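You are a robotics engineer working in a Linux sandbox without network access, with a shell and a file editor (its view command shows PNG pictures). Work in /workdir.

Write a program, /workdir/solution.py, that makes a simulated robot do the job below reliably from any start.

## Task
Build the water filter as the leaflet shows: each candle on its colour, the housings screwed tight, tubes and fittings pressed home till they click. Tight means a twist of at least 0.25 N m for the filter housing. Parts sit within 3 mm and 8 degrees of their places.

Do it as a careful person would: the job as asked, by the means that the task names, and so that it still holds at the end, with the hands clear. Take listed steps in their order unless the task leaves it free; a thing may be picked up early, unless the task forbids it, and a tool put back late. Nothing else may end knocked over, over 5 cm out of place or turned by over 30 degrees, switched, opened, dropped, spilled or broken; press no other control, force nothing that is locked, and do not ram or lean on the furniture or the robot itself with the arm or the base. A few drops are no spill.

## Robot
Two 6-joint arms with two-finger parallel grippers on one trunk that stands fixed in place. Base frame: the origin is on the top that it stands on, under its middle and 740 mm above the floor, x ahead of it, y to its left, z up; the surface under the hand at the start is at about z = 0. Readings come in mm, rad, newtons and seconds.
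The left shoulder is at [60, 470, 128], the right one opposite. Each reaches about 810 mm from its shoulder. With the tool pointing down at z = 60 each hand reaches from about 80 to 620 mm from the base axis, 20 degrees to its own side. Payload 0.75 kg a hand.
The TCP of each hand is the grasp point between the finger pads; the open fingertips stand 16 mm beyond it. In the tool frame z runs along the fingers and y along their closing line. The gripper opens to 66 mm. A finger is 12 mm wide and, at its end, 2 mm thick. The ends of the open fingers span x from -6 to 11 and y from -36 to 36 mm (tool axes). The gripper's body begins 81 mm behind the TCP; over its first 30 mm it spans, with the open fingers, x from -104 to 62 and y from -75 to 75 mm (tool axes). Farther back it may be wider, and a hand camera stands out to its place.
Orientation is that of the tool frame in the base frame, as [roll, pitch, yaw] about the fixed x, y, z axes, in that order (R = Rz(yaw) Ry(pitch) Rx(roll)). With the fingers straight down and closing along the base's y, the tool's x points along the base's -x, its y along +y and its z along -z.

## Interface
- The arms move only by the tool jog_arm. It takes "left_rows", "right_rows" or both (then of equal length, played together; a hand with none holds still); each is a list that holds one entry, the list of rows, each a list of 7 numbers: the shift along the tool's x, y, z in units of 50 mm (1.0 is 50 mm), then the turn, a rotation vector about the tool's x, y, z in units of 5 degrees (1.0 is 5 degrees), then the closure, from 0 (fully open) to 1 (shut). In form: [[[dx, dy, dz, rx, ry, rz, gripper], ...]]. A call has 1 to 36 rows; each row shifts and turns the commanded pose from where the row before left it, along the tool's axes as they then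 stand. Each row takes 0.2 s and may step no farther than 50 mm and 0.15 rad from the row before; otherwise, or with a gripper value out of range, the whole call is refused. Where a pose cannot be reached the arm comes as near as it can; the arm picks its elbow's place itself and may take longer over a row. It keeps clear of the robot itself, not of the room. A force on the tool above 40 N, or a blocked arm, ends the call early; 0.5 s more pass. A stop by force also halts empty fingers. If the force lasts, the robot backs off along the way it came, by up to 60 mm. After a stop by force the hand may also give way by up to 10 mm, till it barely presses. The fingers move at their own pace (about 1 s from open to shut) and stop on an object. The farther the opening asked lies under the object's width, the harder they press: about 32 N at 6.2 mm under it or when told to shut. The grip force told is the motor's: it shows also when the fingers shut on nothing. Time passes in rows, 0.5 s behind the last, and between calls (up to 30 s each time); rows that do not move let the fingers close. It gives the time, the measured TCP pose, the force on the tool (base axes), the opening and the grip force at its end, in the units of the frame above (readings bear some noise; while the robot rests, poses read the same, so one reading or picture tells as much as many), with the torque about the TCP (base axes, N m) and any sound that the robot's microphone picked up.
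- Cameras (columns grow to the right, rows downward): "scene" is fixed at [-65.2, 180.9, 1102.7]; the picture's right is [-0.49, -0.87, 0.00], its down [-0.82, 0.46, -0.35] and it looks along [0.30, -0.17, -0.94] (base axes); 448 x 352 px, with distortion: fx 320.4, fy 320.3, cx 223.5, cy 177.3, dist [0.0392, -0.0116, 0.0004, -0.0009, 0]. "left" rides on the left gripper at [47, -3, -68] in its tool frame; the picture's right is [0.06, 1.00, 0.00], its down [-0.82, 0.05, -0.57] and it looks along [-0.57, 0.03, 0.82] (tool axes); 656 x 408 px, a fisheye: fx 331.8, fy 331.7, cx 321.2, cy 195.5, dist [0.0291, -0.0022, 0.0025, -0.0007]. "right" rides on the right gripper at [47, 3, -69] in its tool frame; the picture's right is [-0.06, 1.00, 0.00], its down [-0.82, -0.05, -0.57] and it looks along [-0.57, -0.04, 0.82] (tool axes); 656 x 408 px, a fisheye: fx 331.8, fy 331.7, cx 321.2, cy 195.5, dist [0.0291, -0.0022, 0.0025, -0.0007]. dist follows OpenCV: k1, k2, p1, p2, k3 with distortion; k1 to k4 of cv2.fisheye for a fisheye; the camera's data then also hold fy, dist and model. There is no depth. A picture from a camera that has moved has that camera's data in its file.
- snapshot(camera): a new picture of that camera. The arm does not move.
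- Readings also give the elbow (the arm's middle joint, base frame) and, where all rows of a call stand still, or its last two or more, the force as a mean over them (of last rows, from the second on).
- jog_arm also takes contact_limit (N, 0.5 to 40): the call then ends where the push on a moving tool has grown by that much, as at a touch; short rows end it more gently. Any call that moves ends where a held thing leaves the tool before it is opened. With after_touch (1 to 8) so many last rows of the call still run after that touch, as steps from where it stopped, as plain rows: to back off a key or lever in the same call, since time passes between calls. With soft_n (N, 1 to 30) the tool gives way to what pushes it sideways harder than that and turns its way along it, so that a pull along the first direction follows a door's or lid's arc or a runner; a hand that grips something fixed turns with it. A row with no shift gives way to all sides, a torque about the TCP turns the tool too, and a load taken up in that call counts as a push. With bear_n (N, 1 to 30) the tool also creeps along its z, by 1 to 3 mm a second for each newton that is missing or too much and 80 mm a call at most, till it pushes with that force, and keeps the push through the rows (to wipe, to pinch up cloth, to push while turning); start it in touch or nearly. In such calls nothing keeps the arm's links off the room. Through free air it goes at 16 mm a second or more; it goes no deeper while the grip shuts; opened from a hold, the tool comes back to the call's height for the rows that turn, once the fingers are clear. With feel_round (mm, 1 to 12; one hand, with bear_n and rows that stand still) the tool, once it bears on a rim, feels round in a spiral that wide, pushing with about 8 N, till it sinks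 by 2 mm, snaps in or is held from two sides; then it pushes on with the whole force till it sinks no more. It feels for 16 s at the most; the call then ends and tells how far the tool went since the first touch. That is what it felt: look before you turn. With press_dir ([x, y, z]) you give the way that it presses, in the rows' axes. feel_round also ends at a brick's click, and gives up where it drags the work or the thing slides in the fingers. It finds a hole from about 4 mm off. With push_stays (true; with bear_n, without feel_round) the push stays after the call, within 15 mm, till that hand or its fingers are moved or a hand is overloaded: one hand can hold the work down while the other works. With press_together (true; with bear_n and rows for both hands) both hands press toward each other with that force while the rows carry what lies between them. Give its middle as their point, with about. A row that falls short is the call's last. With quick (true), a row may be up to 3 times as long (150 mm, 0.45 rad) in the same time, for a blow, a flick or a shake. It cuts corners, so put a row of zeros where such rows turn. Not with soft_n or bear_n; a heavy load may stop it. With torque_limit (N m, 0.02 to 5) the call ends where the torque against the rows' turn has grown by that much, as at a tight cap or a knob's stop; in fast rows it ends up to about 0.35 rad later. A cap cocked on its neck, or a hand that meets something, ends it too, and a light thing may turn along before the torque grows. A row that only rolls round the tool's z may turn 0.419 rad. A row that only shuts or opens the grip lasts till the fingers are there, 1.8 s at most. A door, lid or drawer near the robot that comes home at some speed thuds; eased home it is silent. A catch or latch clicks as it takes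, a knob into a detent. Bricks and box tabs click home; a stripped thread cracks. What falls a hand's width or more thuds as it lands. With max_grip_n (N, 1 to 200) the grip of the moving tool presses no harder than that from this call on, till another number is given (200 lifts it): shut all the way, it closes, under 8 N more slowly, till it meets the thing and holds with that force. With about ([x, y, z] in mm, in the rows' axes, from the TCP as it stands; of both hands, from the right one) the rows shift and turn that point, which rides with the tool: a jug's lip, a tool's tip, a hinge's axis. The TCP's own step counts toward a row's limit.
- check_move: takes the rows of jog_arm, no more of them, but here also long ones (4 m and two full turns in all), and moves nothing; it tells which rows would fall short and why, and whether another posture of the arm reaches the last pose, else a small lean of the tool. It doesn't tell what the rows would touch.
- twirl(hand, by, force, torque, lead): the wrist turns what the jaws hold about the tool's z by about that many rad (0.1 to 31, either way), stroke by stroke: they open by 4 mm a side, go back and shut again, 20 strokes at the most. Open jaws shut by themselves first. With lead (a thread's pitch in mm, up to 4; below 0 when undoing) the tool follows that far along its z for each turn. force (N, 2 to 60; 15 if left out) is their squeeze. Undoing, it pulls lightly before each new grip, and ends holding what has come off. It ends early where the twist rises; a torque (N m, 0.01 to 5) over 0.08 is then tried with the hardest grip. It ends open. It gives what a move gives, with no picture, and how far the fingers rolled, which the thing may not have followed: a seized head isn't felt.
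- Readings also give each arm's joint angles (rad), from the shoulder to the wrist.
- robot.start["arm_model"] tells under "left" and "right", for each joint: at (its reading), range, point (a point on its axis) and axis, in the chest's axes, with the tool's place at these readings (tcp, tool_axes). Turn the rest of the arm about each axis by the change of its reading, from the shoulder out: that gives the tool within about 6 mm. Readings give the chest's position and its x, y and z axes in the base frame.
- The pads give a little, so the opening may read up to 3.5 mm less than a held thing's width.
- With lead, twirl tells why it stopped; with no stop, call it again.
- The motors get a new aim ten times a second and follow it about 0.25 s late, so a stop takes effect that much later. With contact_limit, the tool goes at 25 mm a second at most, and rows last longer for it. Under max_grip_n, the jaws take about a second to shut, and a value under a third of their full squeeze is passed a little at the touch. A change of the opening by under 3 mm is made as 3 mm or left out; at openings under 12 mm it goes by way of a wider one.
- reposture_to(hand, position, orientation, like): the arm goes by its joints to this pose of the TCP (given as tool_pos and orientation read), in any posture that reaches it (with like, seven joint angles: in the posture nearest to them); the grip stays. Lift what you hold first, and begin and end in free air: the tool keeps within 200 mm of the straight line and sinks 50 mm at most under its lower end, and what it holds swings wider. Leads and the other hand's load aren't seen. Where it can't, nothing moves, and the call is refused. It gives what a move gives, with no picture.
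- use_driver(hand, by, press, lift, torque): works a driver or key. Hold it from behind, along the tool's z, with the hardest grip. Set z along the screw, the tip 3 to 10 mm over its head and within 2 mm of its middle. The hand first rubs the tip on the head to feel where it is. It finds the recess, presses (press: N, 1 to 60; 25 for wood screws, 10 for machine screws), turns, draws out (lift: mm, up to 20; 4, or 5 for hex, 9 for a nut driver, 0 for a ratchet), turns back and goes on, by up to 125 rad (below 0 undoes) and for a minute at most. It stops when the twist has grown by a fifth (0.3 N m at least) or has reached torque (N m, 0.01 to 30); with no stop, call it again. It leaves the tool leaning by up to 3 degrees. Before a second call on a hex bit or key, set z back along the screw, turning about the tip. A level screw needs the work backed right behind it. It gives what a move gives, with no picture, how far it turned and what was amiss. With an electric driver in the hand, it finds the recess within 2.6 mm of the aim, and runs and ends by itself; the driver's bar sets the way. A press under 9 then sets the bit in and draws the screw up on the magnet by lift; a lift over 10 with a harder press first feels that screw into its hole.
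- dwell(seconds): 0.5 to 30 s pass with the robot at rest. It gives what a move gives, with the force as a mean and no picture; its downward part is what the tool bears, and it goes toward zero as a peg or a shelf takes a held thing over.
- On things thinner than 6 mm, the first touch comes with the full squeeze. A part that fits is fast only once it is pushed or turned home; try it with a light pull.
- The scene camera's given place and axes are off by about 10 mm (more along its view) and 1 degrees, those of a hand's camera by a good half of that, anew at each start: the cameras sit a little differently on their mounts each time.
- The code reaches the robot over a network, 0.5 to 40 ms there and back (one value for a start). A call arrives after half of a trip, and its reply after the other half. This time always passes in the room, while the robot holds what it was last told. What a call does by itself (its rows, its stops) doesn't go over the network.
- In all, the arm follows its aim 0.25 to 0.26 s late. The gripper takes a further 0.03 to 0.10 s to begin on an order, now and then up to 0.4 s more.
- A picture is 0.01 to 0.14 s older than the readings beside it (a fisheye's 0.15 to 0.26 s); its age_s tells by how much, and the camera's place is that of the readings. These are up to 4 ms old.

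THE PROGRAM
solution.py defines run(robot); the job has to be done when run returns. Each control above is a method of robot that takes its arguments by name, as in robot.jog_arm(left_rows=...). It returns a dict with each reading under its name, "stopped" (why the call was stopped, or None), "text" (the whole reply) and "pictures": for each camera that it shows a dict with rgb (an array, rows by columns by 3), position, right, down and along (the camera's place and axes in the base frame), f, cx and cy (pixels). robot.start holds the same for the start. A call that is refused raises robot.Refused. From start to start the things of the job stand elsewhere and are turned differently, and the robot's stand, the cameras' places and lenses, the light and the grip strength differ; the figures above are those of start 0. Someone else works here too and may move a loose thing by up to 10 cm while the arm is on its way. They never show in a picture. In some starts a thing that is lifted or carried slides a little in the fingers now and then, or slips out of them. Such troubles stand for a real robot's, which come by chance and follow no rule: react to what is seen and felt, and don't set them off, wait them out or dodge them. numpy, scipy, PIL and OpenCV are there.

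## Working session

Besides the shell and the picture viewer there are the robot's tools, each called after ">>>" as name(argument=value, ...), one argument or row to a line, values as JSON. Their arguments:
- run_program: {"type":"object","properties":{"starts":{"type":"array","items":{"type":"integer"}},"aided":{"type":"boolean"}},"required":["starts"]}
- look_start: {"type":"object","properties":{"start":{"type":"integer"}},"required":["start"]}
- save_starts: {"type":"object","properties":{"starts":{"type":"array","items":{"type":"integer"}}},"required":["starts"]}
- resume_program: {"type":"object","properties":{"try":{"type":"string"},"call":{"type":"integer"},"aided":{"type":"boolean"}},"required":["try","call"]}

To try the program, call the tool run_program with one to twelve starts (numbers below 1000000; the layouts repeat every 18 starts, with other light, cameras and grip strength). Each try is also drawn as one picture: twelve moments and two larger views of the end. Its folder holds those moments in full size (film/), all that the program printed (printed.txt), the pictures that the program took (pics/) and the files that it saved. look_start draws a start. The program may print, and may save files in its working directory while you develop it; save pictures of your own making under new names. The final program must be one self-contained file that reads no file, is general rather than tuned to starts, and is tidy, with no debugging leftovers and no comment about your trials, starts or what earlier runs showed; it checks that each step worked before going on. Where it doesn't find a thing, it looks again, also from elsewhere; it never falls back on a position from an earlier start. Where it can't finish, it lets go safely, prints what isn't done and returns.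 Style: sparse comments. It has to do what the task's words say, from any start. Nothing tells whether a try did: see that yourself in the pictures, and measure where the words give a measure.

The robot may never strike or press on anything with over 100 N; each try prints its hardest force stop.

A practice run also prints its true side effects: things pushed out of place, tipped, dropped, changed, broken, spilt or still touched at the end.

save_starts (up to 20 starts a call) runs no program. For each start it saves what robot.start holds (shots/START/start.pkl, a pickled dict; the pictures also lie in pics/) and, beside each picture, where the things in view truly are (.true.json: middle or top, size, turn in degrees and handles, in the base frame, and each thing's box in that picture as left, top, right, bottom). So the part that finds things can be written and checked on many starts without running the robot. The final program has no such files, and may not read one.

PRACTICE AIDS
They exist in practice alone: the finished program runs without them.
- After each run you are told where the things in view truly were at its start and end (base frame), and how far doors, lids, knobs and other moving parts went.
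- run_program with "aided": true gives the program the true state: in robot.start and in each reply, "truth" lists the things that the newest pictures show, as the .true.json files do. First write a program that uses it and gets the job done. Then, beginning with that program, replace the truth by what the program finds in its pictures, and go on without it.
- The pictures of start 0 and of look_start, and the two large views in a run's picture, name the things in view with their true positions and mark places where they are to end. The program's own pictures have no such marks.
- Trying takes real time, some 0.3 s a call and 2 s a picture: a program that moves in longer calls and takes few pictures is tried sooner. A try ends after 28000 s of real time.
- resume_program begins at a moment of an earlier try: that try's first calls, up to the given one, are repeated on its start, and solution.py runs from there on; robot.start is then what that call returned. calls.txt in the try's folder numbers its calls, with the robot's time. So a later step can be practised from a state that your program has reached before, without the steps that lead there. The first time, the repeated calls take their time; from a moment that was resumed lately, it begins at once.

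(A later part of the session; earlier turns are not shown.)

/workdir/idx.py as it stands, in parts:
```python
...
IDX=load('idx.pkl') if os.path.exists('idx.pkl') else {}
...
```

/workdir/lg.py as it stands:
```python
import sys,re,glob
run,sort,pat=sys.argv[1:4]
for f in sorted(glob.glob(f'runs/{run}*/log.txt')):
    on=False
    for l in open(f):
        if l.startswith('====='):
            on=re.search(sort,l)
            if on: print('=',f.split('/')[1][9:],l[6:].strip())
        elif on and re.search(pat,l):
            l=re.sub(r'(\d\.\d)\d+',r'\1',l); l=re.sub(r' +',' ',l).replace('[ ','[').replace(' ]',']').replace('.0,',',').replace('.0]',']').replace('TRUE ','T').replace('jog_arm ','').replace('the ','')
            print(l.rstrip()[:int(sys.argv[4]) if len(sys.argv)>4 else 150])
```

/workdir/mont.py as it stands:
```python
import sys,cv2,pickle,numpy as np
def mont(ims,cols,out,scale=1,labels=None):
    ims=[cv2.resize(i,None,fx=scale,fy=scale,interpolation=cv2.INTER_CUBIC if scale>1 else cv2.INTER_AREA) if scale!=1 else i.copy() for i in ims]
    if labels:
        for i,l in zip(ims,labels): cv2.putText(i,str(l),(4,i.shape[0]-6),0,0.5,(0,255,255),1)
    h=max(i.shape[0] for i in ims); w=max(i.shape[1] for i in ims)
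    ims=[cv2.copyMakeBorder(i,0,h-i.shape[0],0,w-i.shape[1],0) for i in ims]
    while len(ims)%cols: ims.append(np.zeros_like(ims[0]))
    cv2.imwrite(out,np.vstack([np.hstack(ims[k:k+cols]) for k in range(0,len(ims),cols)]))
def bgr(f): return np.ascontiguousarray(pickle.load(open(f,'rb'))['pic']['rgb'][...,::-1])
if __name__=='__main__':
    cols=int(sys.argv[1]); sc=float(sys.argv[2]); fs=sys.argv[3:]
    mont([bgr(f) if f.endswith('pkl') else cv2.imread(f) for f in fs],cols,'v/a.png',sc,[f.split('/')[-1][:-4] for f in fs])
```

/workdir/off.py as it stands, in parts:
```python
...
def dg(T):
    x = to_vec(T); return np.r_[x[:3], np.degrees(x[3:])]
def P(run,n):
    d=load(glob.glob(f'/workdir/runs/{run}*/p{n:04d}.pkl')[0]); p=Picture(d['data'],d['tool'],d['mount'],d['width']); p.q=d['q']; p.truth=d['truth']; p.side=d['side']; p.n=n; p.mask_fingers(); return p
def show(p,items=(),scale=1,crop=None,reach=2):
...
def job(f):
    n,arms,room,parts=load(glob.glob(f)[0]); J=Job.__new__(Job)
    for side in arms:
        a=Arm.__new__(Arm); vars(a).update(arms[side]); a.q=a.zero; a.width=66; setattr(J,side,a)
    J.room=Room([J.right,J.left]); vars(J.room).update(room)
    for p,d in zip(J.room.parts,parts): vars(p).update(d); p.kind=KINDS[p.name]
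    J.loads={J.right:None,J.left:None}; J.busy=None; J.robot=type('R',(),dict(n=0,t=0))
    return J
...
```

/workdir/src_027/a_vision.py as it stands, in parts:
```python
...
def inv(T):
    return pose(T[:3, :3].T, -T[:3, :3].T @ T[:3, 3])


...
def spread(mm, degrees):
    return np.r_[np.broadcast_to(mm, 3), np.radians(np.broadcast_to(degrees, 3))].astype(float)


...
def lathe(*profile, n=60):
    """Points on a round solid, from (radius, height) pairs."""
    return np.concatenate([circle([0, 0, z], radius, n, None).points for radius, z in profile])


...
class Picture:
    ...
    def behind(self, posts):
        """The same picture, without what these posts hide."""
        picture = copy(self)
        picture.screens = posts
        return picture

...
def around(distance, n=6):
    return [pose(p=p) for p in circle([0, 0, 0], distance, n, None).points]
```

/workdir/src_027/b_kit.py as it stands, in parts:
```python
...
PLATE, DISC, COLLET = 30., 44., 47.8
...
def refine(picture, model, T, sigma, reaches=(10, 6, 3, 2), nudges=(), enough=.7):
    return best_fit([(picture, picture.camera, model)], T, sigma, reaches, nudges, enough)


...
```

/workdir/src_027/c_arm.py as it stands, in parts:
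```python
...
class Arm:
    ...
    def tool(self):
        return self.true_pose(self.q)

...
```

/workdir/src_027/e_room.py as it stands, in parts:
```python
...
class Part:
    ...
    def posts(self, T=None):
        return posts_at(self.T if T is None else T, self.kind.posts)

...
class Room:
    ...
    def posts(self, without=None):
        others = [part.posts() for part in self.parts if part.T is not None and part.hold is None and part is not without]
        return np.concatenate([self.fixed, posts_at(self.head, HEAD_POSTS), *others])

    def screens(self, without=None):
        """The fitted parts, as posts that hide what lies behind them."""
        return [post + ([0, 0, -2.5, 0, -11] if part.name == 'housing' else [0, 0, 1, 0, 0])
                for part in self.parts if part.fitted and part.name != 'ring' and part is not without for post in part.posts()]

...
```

View /workdir/v/a.png

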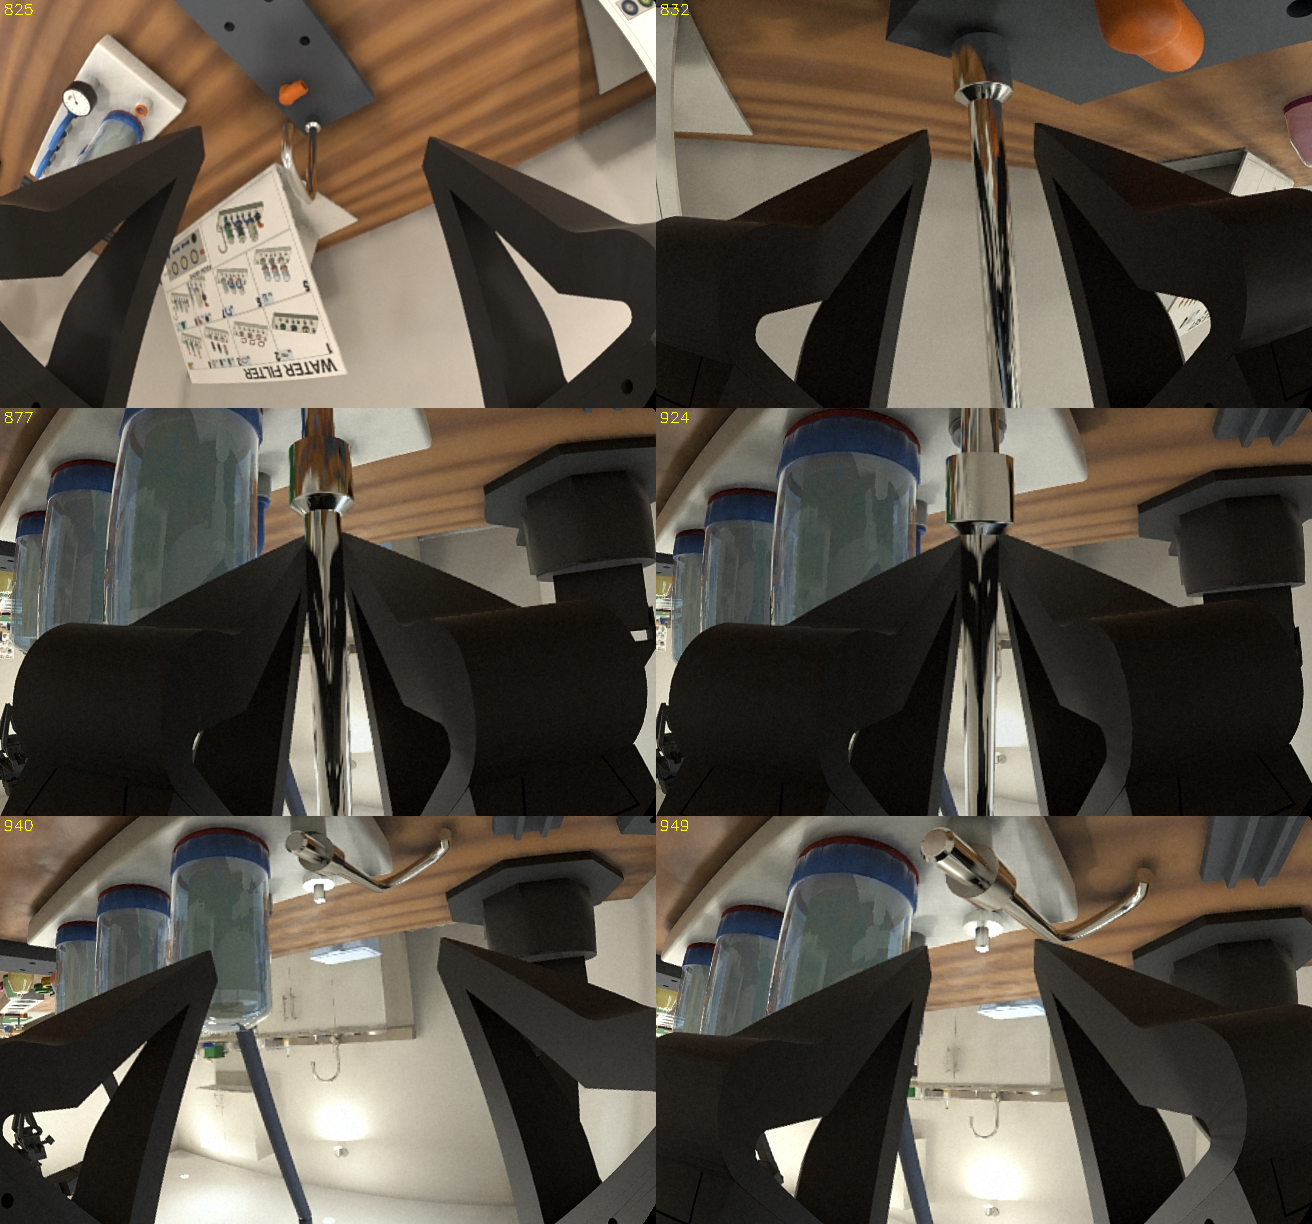

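```bash
cd /workdir && python3 lg.py '027_start[12][0259]' 'spout' '^ (hand|head|track)' 90 | head -75
```

```text
= 15 fetch spout 831
 track 837 [-1.9 3.4 -0.2 -0.0 -0. -0.] 34 36
 track 840 [0.2 0.0 -0.1 0.0 -0.0 0.] 34 35
 track 853 [4.0 -0.6 -0.0 0.0 -0.0 0.] 36 36
 track 856 [-0.1 0.6 0.1 0.0 -0.0 -0.] 31 34
= 15 spout 992 1215.2
 hand 997 [1.9 -0.4 0.5 0.0 0.3 -0.2] 27 35
 head [3.5 -8.5 -0.6 -0.0 -0.0 -1.1] 129 242
 hand 1013 [-0.8 -0.2 -0.4 0.0 1.7 -0.1] 25 35
 hand 1017 [-0.0 -0.0 0.0 -0.0 1.1 0.1] 30 35
 head [0.5 -0.3 -0.5 -0.1 -0.1 -0.] 150 226
 hand 1023 [-0.1 -0.0 -0.0 -0.0 1.2 0.1] 30 35
 head [-0.3 2.5 -2.0 -0.0 0.0 -0.5] 160 286
 track 1041 [4.6 5.3 0.0 0.0 0. -0.] 14 35
 track 1044 [-3.0 2.6 -0.5 -0.0 -0.0 0.] 8 34
 track 1053 [10.4 -3.9 0.0 0.0 -0. -0.] 24 36
 track 1056 [-0.7 2.9 -0.2 -0.0 -0.0 -0.] 16 35
 track 1068 [-3.2 2.2 -0.0 0.0 -0.0 -0.] 20 35
 track 1071 [-2.3 5.2 -0.4 -0.0 -0.0 0.] 7 35
= 19 fetch spout 867
 track 873 [0.7 -0.9 -0.0 -0.0 -0. 0.] 36 36
 track 876 [-0.1 -0.2 0.0 0. -0.0 0.] 34 35
 track 889 [-2.1 0.3 -0.1 -0.0 -0.0 0.] 30 36
 track 892 [0.7 -0.0 -0.2 -0.0 -0.0 0.] 33 35
= 19 spout 954 1210.9
 hand 959 [2.5 -0.0 0.9 0.0 -0.2 -0] 24 35
 head [1.8 1.3 2.9 0.2 -0.1 0.2] 137 216
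 hand 965 [0.1 0.0 0.2 -0.0 -0.4 0] 22 35
= 20 fetch spout 829
 track 835 [-1.4 4.2 -0.0 -0.0 -0. 0.] 32 36
 track 838 [0.5 -0.1 0.0 -0.0 -0.0 0.] 30 35
 track 851 [1.8 -0.0 -0.1 -0. -0. 0.] 31 36
 track 854 [0.0 0.2 0.0 -0.0 -0.0 0.] 30 35
= 20 spout 911 1140.9
 hand 916 [0.3 -0.0 0.6 0. -1.3 -0] 23 35
 head [2.2 -0.5 1.2 0.1 -0.2 0] 121 171
= 22 fetch spout 933
 track 939 [-0.8 1.9 -0.2 -0.0 -0. 0.] 36 36
 track 942 [0.2 -0.5 -0.0 -0.0 -0.0 0.] 35 35
 track 958 [-1.6 -1.5 -0.2 -0. -0.0 0.] 34 36
 track 961 [0.7 -0.2 -0.1 0.0 -0. 0.] 25 35
= 22 spout 1040 1285.3
 hand 1045 [0.4 -0.2 0.8 0.0 -1.4 -0.1] 26 34
 head [2.6 1.8 1.5 0.2 -0.1 0] 137 253
 hand 1052 [-0.0 0.1 0.1 -0.0 -0.2 0.1] 27 34
= 25 fetch spout 849
 track 855 [-1.2 -3.9 -0.1 -0.0 0. 0.] 36 36
 track 858 [0.3 0.1 -0.2 -0.0 -0. 0.] 35 35
 track 871 [2.9 -0.6 -0.0 -0.0 -0.0 0.] 35 35
 track 874 [0.3 0.1 0.0 -0.0 -0.0 0.] 35 35
= 25 spout 934 1132.4
 hand 939 [1.0 -0.3 0.1 0.0 -0.0 -0.1] 21 34
 head [1.6 0. 1.1 0.0 -0.2 -0.6] 180 279
 hand 955 [-3.9 -0. -0.3 0.0 0.7 -0] 19 34
 hand 959 [0.0 0.1 -0.1 -0.0 -0.0 0] 13 34
 head [1.4 0.0 1.0 0.0 -0.2 -0.5] 180 295
 hand 965 [1.1 -0.1 -3.5 0.0 0.5 0.] 17 34
 head [-0.0 3.3 -0.4 0.1 0.0 -0.5] 167 255
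 track 987 [10.0 0.3 0.0 0. 0.0 0.] 16 35
 track 990 [-4.5 3.7 -0.3 -0.0 -0.0 -0.] 11 35
 track 999 [8.7 2.4 0.0 -0.0 0.0 -0.] 13 35
 track 1002 [-3.5 5.4 -0.7 -0.0 -0.0 -0.] 10 35
 track 1011 [0.5 2.8 -0.0 -0.0 0. 0.] 16 35
 track 1014 [3.2 -0.7 0.3 0.0 0.0 0.] 10 35
= 29 fetch spout 789
 track 795 [2.1 4.8 -0.0 0. -0. -0.] 36 36
 track 798 [0.4 -0.3 0.2 -0.0 -0. 0.] 35 36
 track 811 [3.6 0.8 -0.1 0.0 -0.0 0.] 34 36
 track 814 [-0.0 0.4 0.1 0.0 -0.0 0.] 35 35
= 29 spout 855 1119.3
 hand 860 [-0.1 -0.2 -0.4 -0. -1.3 0.] 23 35
 head [1.1 -0.5 0.2 0.0 -0.1 -0.1] 143 197
 hand 871 [-0.5 -0.3 -0.5 0.0 -0.5 -0.1] 26 35
 hand 875 [1.0 0. -0.0 0. -0.2 -0] 27 35
 head [0.1 -1.5 0. -0.1 -0.0 0.3] 130 205
```

```bash
cd /workdir && cat >> off.py <<'EOF'
def J_at(run,n):
    fs=[f for f in sorted(glob.glob(f'/workdir/runs/{run}/s[0-9]*.pkl')) if int(f[-8:-4])<=n]; return job(fs[-1])
EOF
cat > t1.py <<'EOF'
from off import *
ims=[]
for s,n in ((15,997),(29,860),(29,875),(25,939),(25,959),(19,959)):
    run=f'027_start{s}'; J=J_at(run,n); R=J.room; p=P(run,n); sp=R.parts[-1]; sp.T=p.tool@sp.hold
    q=p.behind(R.screens(sp)+list(sp.posts()+[0,0,1,0,0]))
    f=refine(q,R.assembly,R.head,spread((3,3,1),(.15,.15,.5)),(14,8,5,3,2),around(5)+around(12,8),.5)
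    print(dg(inv(R.head)@f.T),f.hits,f.tried)
    im=show(q,[(f.T,R.assembly),(f.T,lathe((8,COLLET),(8,30))+[0,-147.9,0])],1.5)
    im2=show(p,[(sp.T,lathe((8.5,35),(8.5,22),(4.75,0),n=30))],1.5); m=(im2==(255,0,255)).all(2); im[m]=(255,255,0)
    ims.append(im[:330,:720])
mont(ims,2,'v/a.png')
EOF
python3 t1.py
```

```text
[ 2.35 -8.65 -0.85 -0.16  0.04 -0.47] 138 238
[ 1.1  -0.5   0.26  0.05 -0.14 -0.13] 143 197
[ 0.12 -1.5  -0.01 -0.19 -0.08  0.29] 133 206
[ 1.69 -0.04  1.16  0.08 -0.21 -0.63] 186 283
[ 1.62  0.18  1.05  0.1  -0.22 -0.74] 179 286
[ 1.89  1.31  2.97  0.29 -0.15  0.21] 138 219
```

View /workdir/v/a.png

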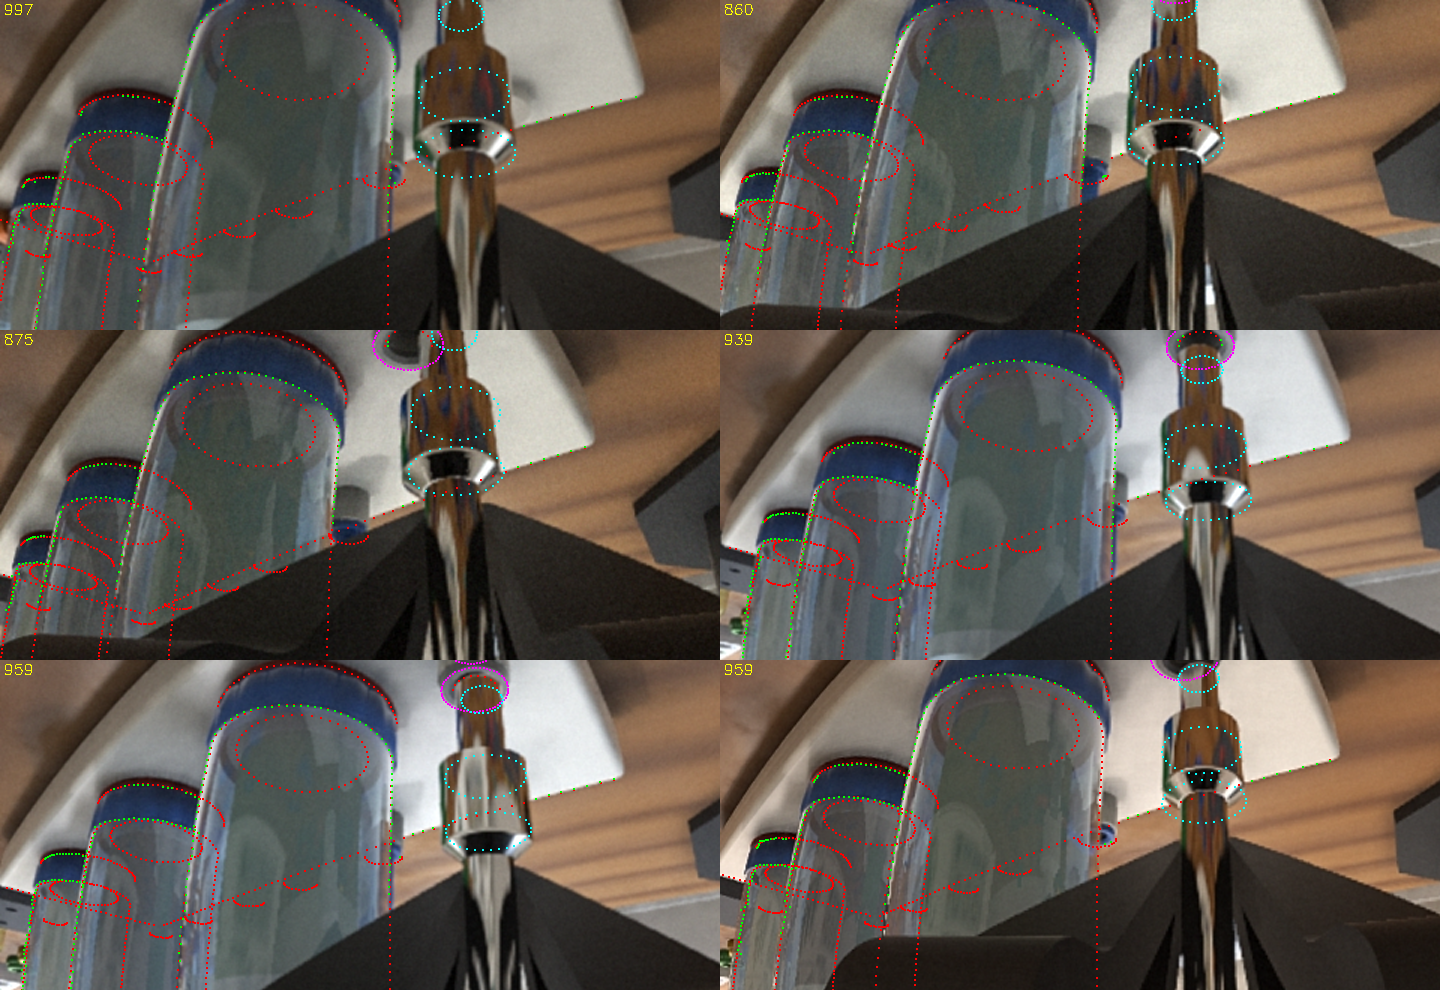

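```bash
cd /workdir && cat > t1.py <<'EOF'
from idx import *
ims=[]
for s,n in ((25,858),(25,874),(25,939),(19,892),(19,959),(22,1045),(20,916),(16,949)):
    p=P(f'027_start{s}',n); ims.append(show(p,[],3)[:480,780:1140] if n!=949 else show(p,[],3)[:480,740:1100])
mont(ims,4,'v/a.png')
print({str((t['foot_top_z'],t['tilt'],t.get('size'))) for k,v in IDX.items() for t in v['truth'] if 'spout' in t['name'] and k[0][:3]=='027'})
EOF
python3 t1.py; cat shape.py
```

```text
{'([-36.0, 57.0], 76, [78.0, 17.0, 166.0])', '([65.0, 233.0], 2, [78.0, 17.0, 166.0])', '([2.0, 172.0], 2, [78.0, 17.0, 166.0])', '([2.0, 171.0], 2, [78.0, 17.0, 166.0])', '([67.0, 233.0], 1, [78.0, 17.0, 166.0])', '([65.0, 233.0], 1, [78.0, 17.0, 166.0])', '([-8.0, 48.0], 89, [78.0, 17.0, 166.0])', '([-1.0, 172.0], 5, [78.0, 17.0, 166.0])', '([1.0, 172.0], 4, [78.0, 17.0, 166.0])', '([1.0, 172.0], 3, [78.0, 17.0, 166.0])', '([67.0, 236.0], 3, [78.0, 17.0, 166.0])', '([67.0, 235.0], 3, [78.0, 17.0, 166.0])', '([30.0, 196.0], 0, [78.0, 17.0, 166.0])', '([66.0, 233.0], 1, [78.0, 17.0, 166.0])', '([67.0, 234.0], 1, [78.0, 17.0, 166.0])', '([67.0, 236.0], 2, [78.0, 17.0, 166.0])'}
from off import *
from scipy.spatial import cKDTree
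def shape_fit(make,p0,obs,psig=2.,csig=10,own=.7,rsig=.4,out='v/a.png',h=None,size=30,first=(20,12,6,3),cols=4,centre=(0,0,0),px=300):
    """make(**params)->model ; obs: [(picture,T0)]"""
    names=list(p0); x0=np.array([p0[k] for k in names],float); x=x0.copy()
    M=lambda x: make(**dict(zip(names,x)))
    sg=spread(own,.3); nx=len(x)
    Ts=[fit([(p,p.camera,M(x))],T,spread((8,8,1),.3),first).T for p,T in obs]; com=np.zeros(6)
    for reach in (6,4,3,2,2):
        data=[]
        for (p,_),T in zip(obs,Ts):
            Tc=inv(p.camera)@T; data.append([p.trace(Tc,e,reach)[1:3] for e in M(x)(inv(Tc)[:3,3])])
        def res(v):
            m=M(v[:len(x)]); o=[(v[:len(x)]-x0)/psig*.3,v[-6:]/spread(csig,rsig)*.3]
            for k,((p,T0),d) in enumerate(zip(obs,data)):
                y=v[len(x)+6*k:][:6]; o+=[(y-v[-6:])/sg*.1]*20; Tc=inv(p.camera)@T0@from_vec(y); eye=inv(inv(p.camera)@Ts[k])[:3,3]
                for e,(uv,n) in zip(m(eye),d):
                    if not len(uv): continue
                    if not len(e.points): o.append(np.zeros(len(uv))); continue
                    q=p.project(apply(Tc,e.points)); t=unit(p.project(apply(Tc,e.points+.1*e.tangents))-q); i=cKDTree(q).query(uv)[1]
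                    o.append(((uv-q[i])*(t[i][:,::-1]*[-1,1])).sum(1))
            return np.concatenate(o)
        v=np.r_[x,np.ravel([to_vec(inv(T0)@T) for (p,T0),T in zip(obs,Ts)]),com]
        r=least_squares(res,v,loss='cauchy',f_scale=.4,max_nfev=12,x_scale=np.r_[np.ones(len(x)),np.tile([1,1,1,.01,.01,.01],len(obs)+1)]); v=r.x; com=v[-6:]; x=v[:len(x)]
        Ts=[T0@from_vec(v[len(x)+6*k:][:6]) for k,(p,T0) in enumerate(obs)]
    print({k:round(float(a),2) for k,a in zip(names,x)},'mad %.2f'%np.median(np.abs(r.fun)))
    ims=[]
    for (p,T0),T in zip(obs,Ts):
        f=fit([(p,p.camera,M(x))],T,spread(.01,.01),(2,)); print(p.n,dg(inv(T0)@T),f.hits,f.tried)
        c=apply(T,centre); hh=int(size*330/np.linalg.norm(c-p.camera[:3,3])); ims.append(show(p,[(T,M(x))],px/2/hh,(c,hh)))
    return ims
def arc(c,r,a0,a1,n):
    a=np.radians(np.linspace(a0,a1,n)); return np.array(c,float)+r*np.c_[0*a,np.cos(a),np.sin(a)]
def tri(obs):
    A=np.zeros((3,3)); b=np.zeros(3)
    for p,uv in obs:
        o=p.camera[:3,3]; d=p.data; xy=(np.array(uv,float)-[d['cx'],d['cy']])/[d['f'],d['fy']]; a=bent=np.linalg.norm(xy)
        for _ in range(6): a=bent/np.polyval([*d['dist'][::-1],1],a*a)
        r=p.camera[:3,:3]@np.r_[np.sin(a)*xy/bent,np.cos(a)]; M=np.eye(3)-np.outer(r,r); A+=M; b+=M@o
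    return np.linalg.solve(A,b)
```

View /workdir/v/a.png

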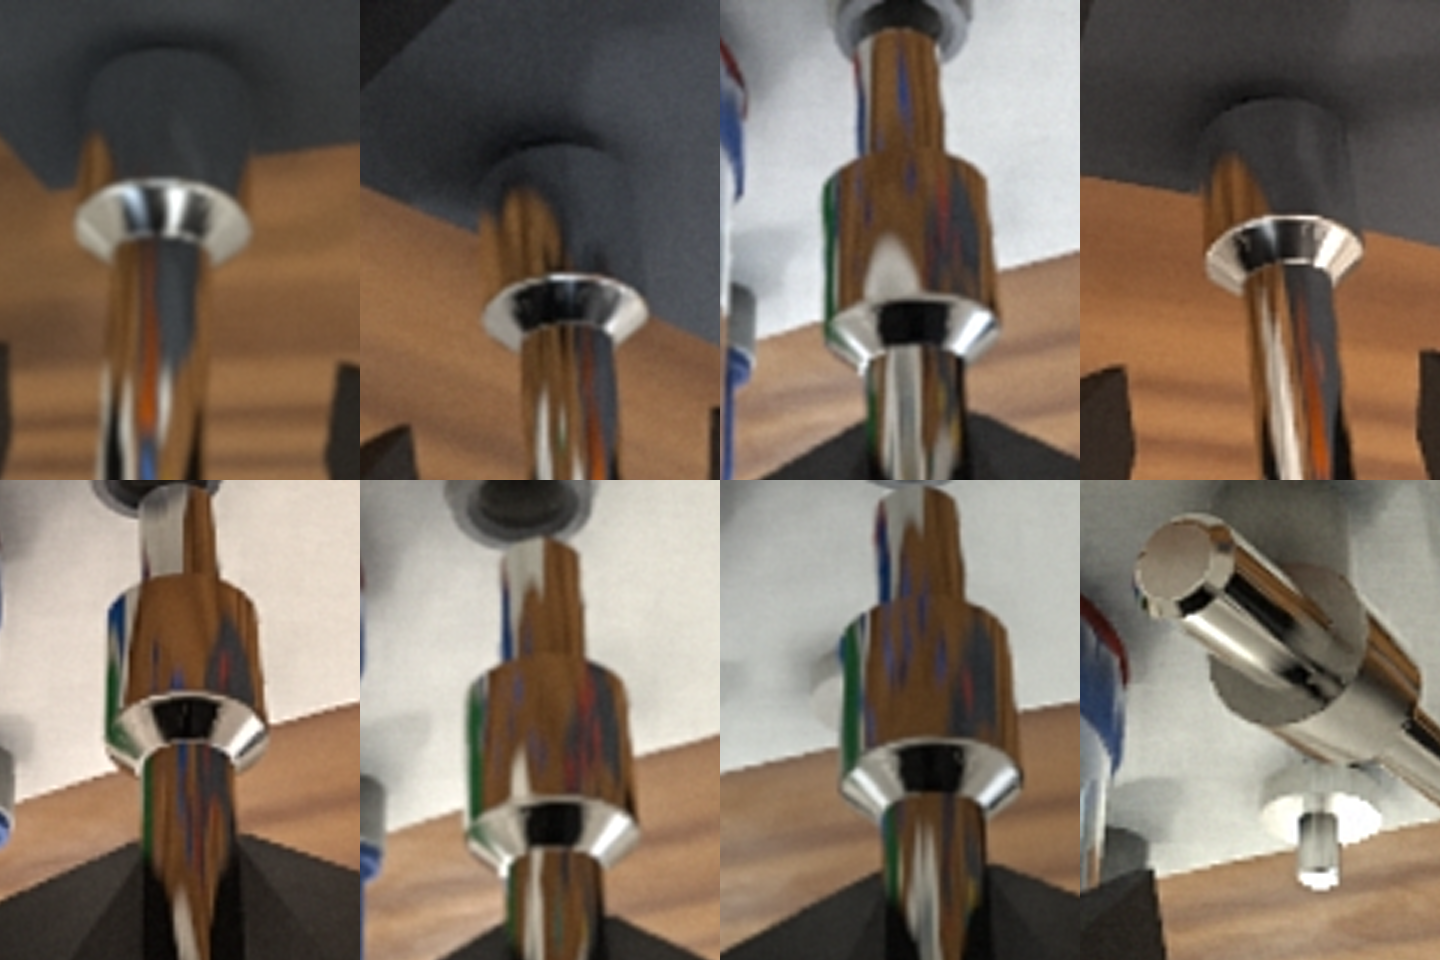

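```bash
cd /workdir && ls && wc -l src/*.py
```

```text
F.pkl
G.pkl
a.txt
base.py
build.py
det.py
dev.py
dry.py
e1.py
ed.py
exp.py
exp2.py
exp_mech.py
geo.py
idx.pkl
idx.py
lg.py
mont.py
moved.py
off.py
pics
poses.pkl
poses2.pkl
runs
shape.py
shots
smoke.py
sol.py
solution.py
src
src_025
src_027
start0
t1.py
t10.py
t11.py
t12.py
t13.py
t2.py
t3.py
t4.py
t5.py
t6.py
t7.py
t8.py
t9.py
tr.py
v
vis.py
  386 src/a_vision.py
  148 src/b_kit.py
  203 src/c_arm.py
   95 src/d_calib.py
  255 src/e_room.py
  594 src/f_job.py
 1681 total
```

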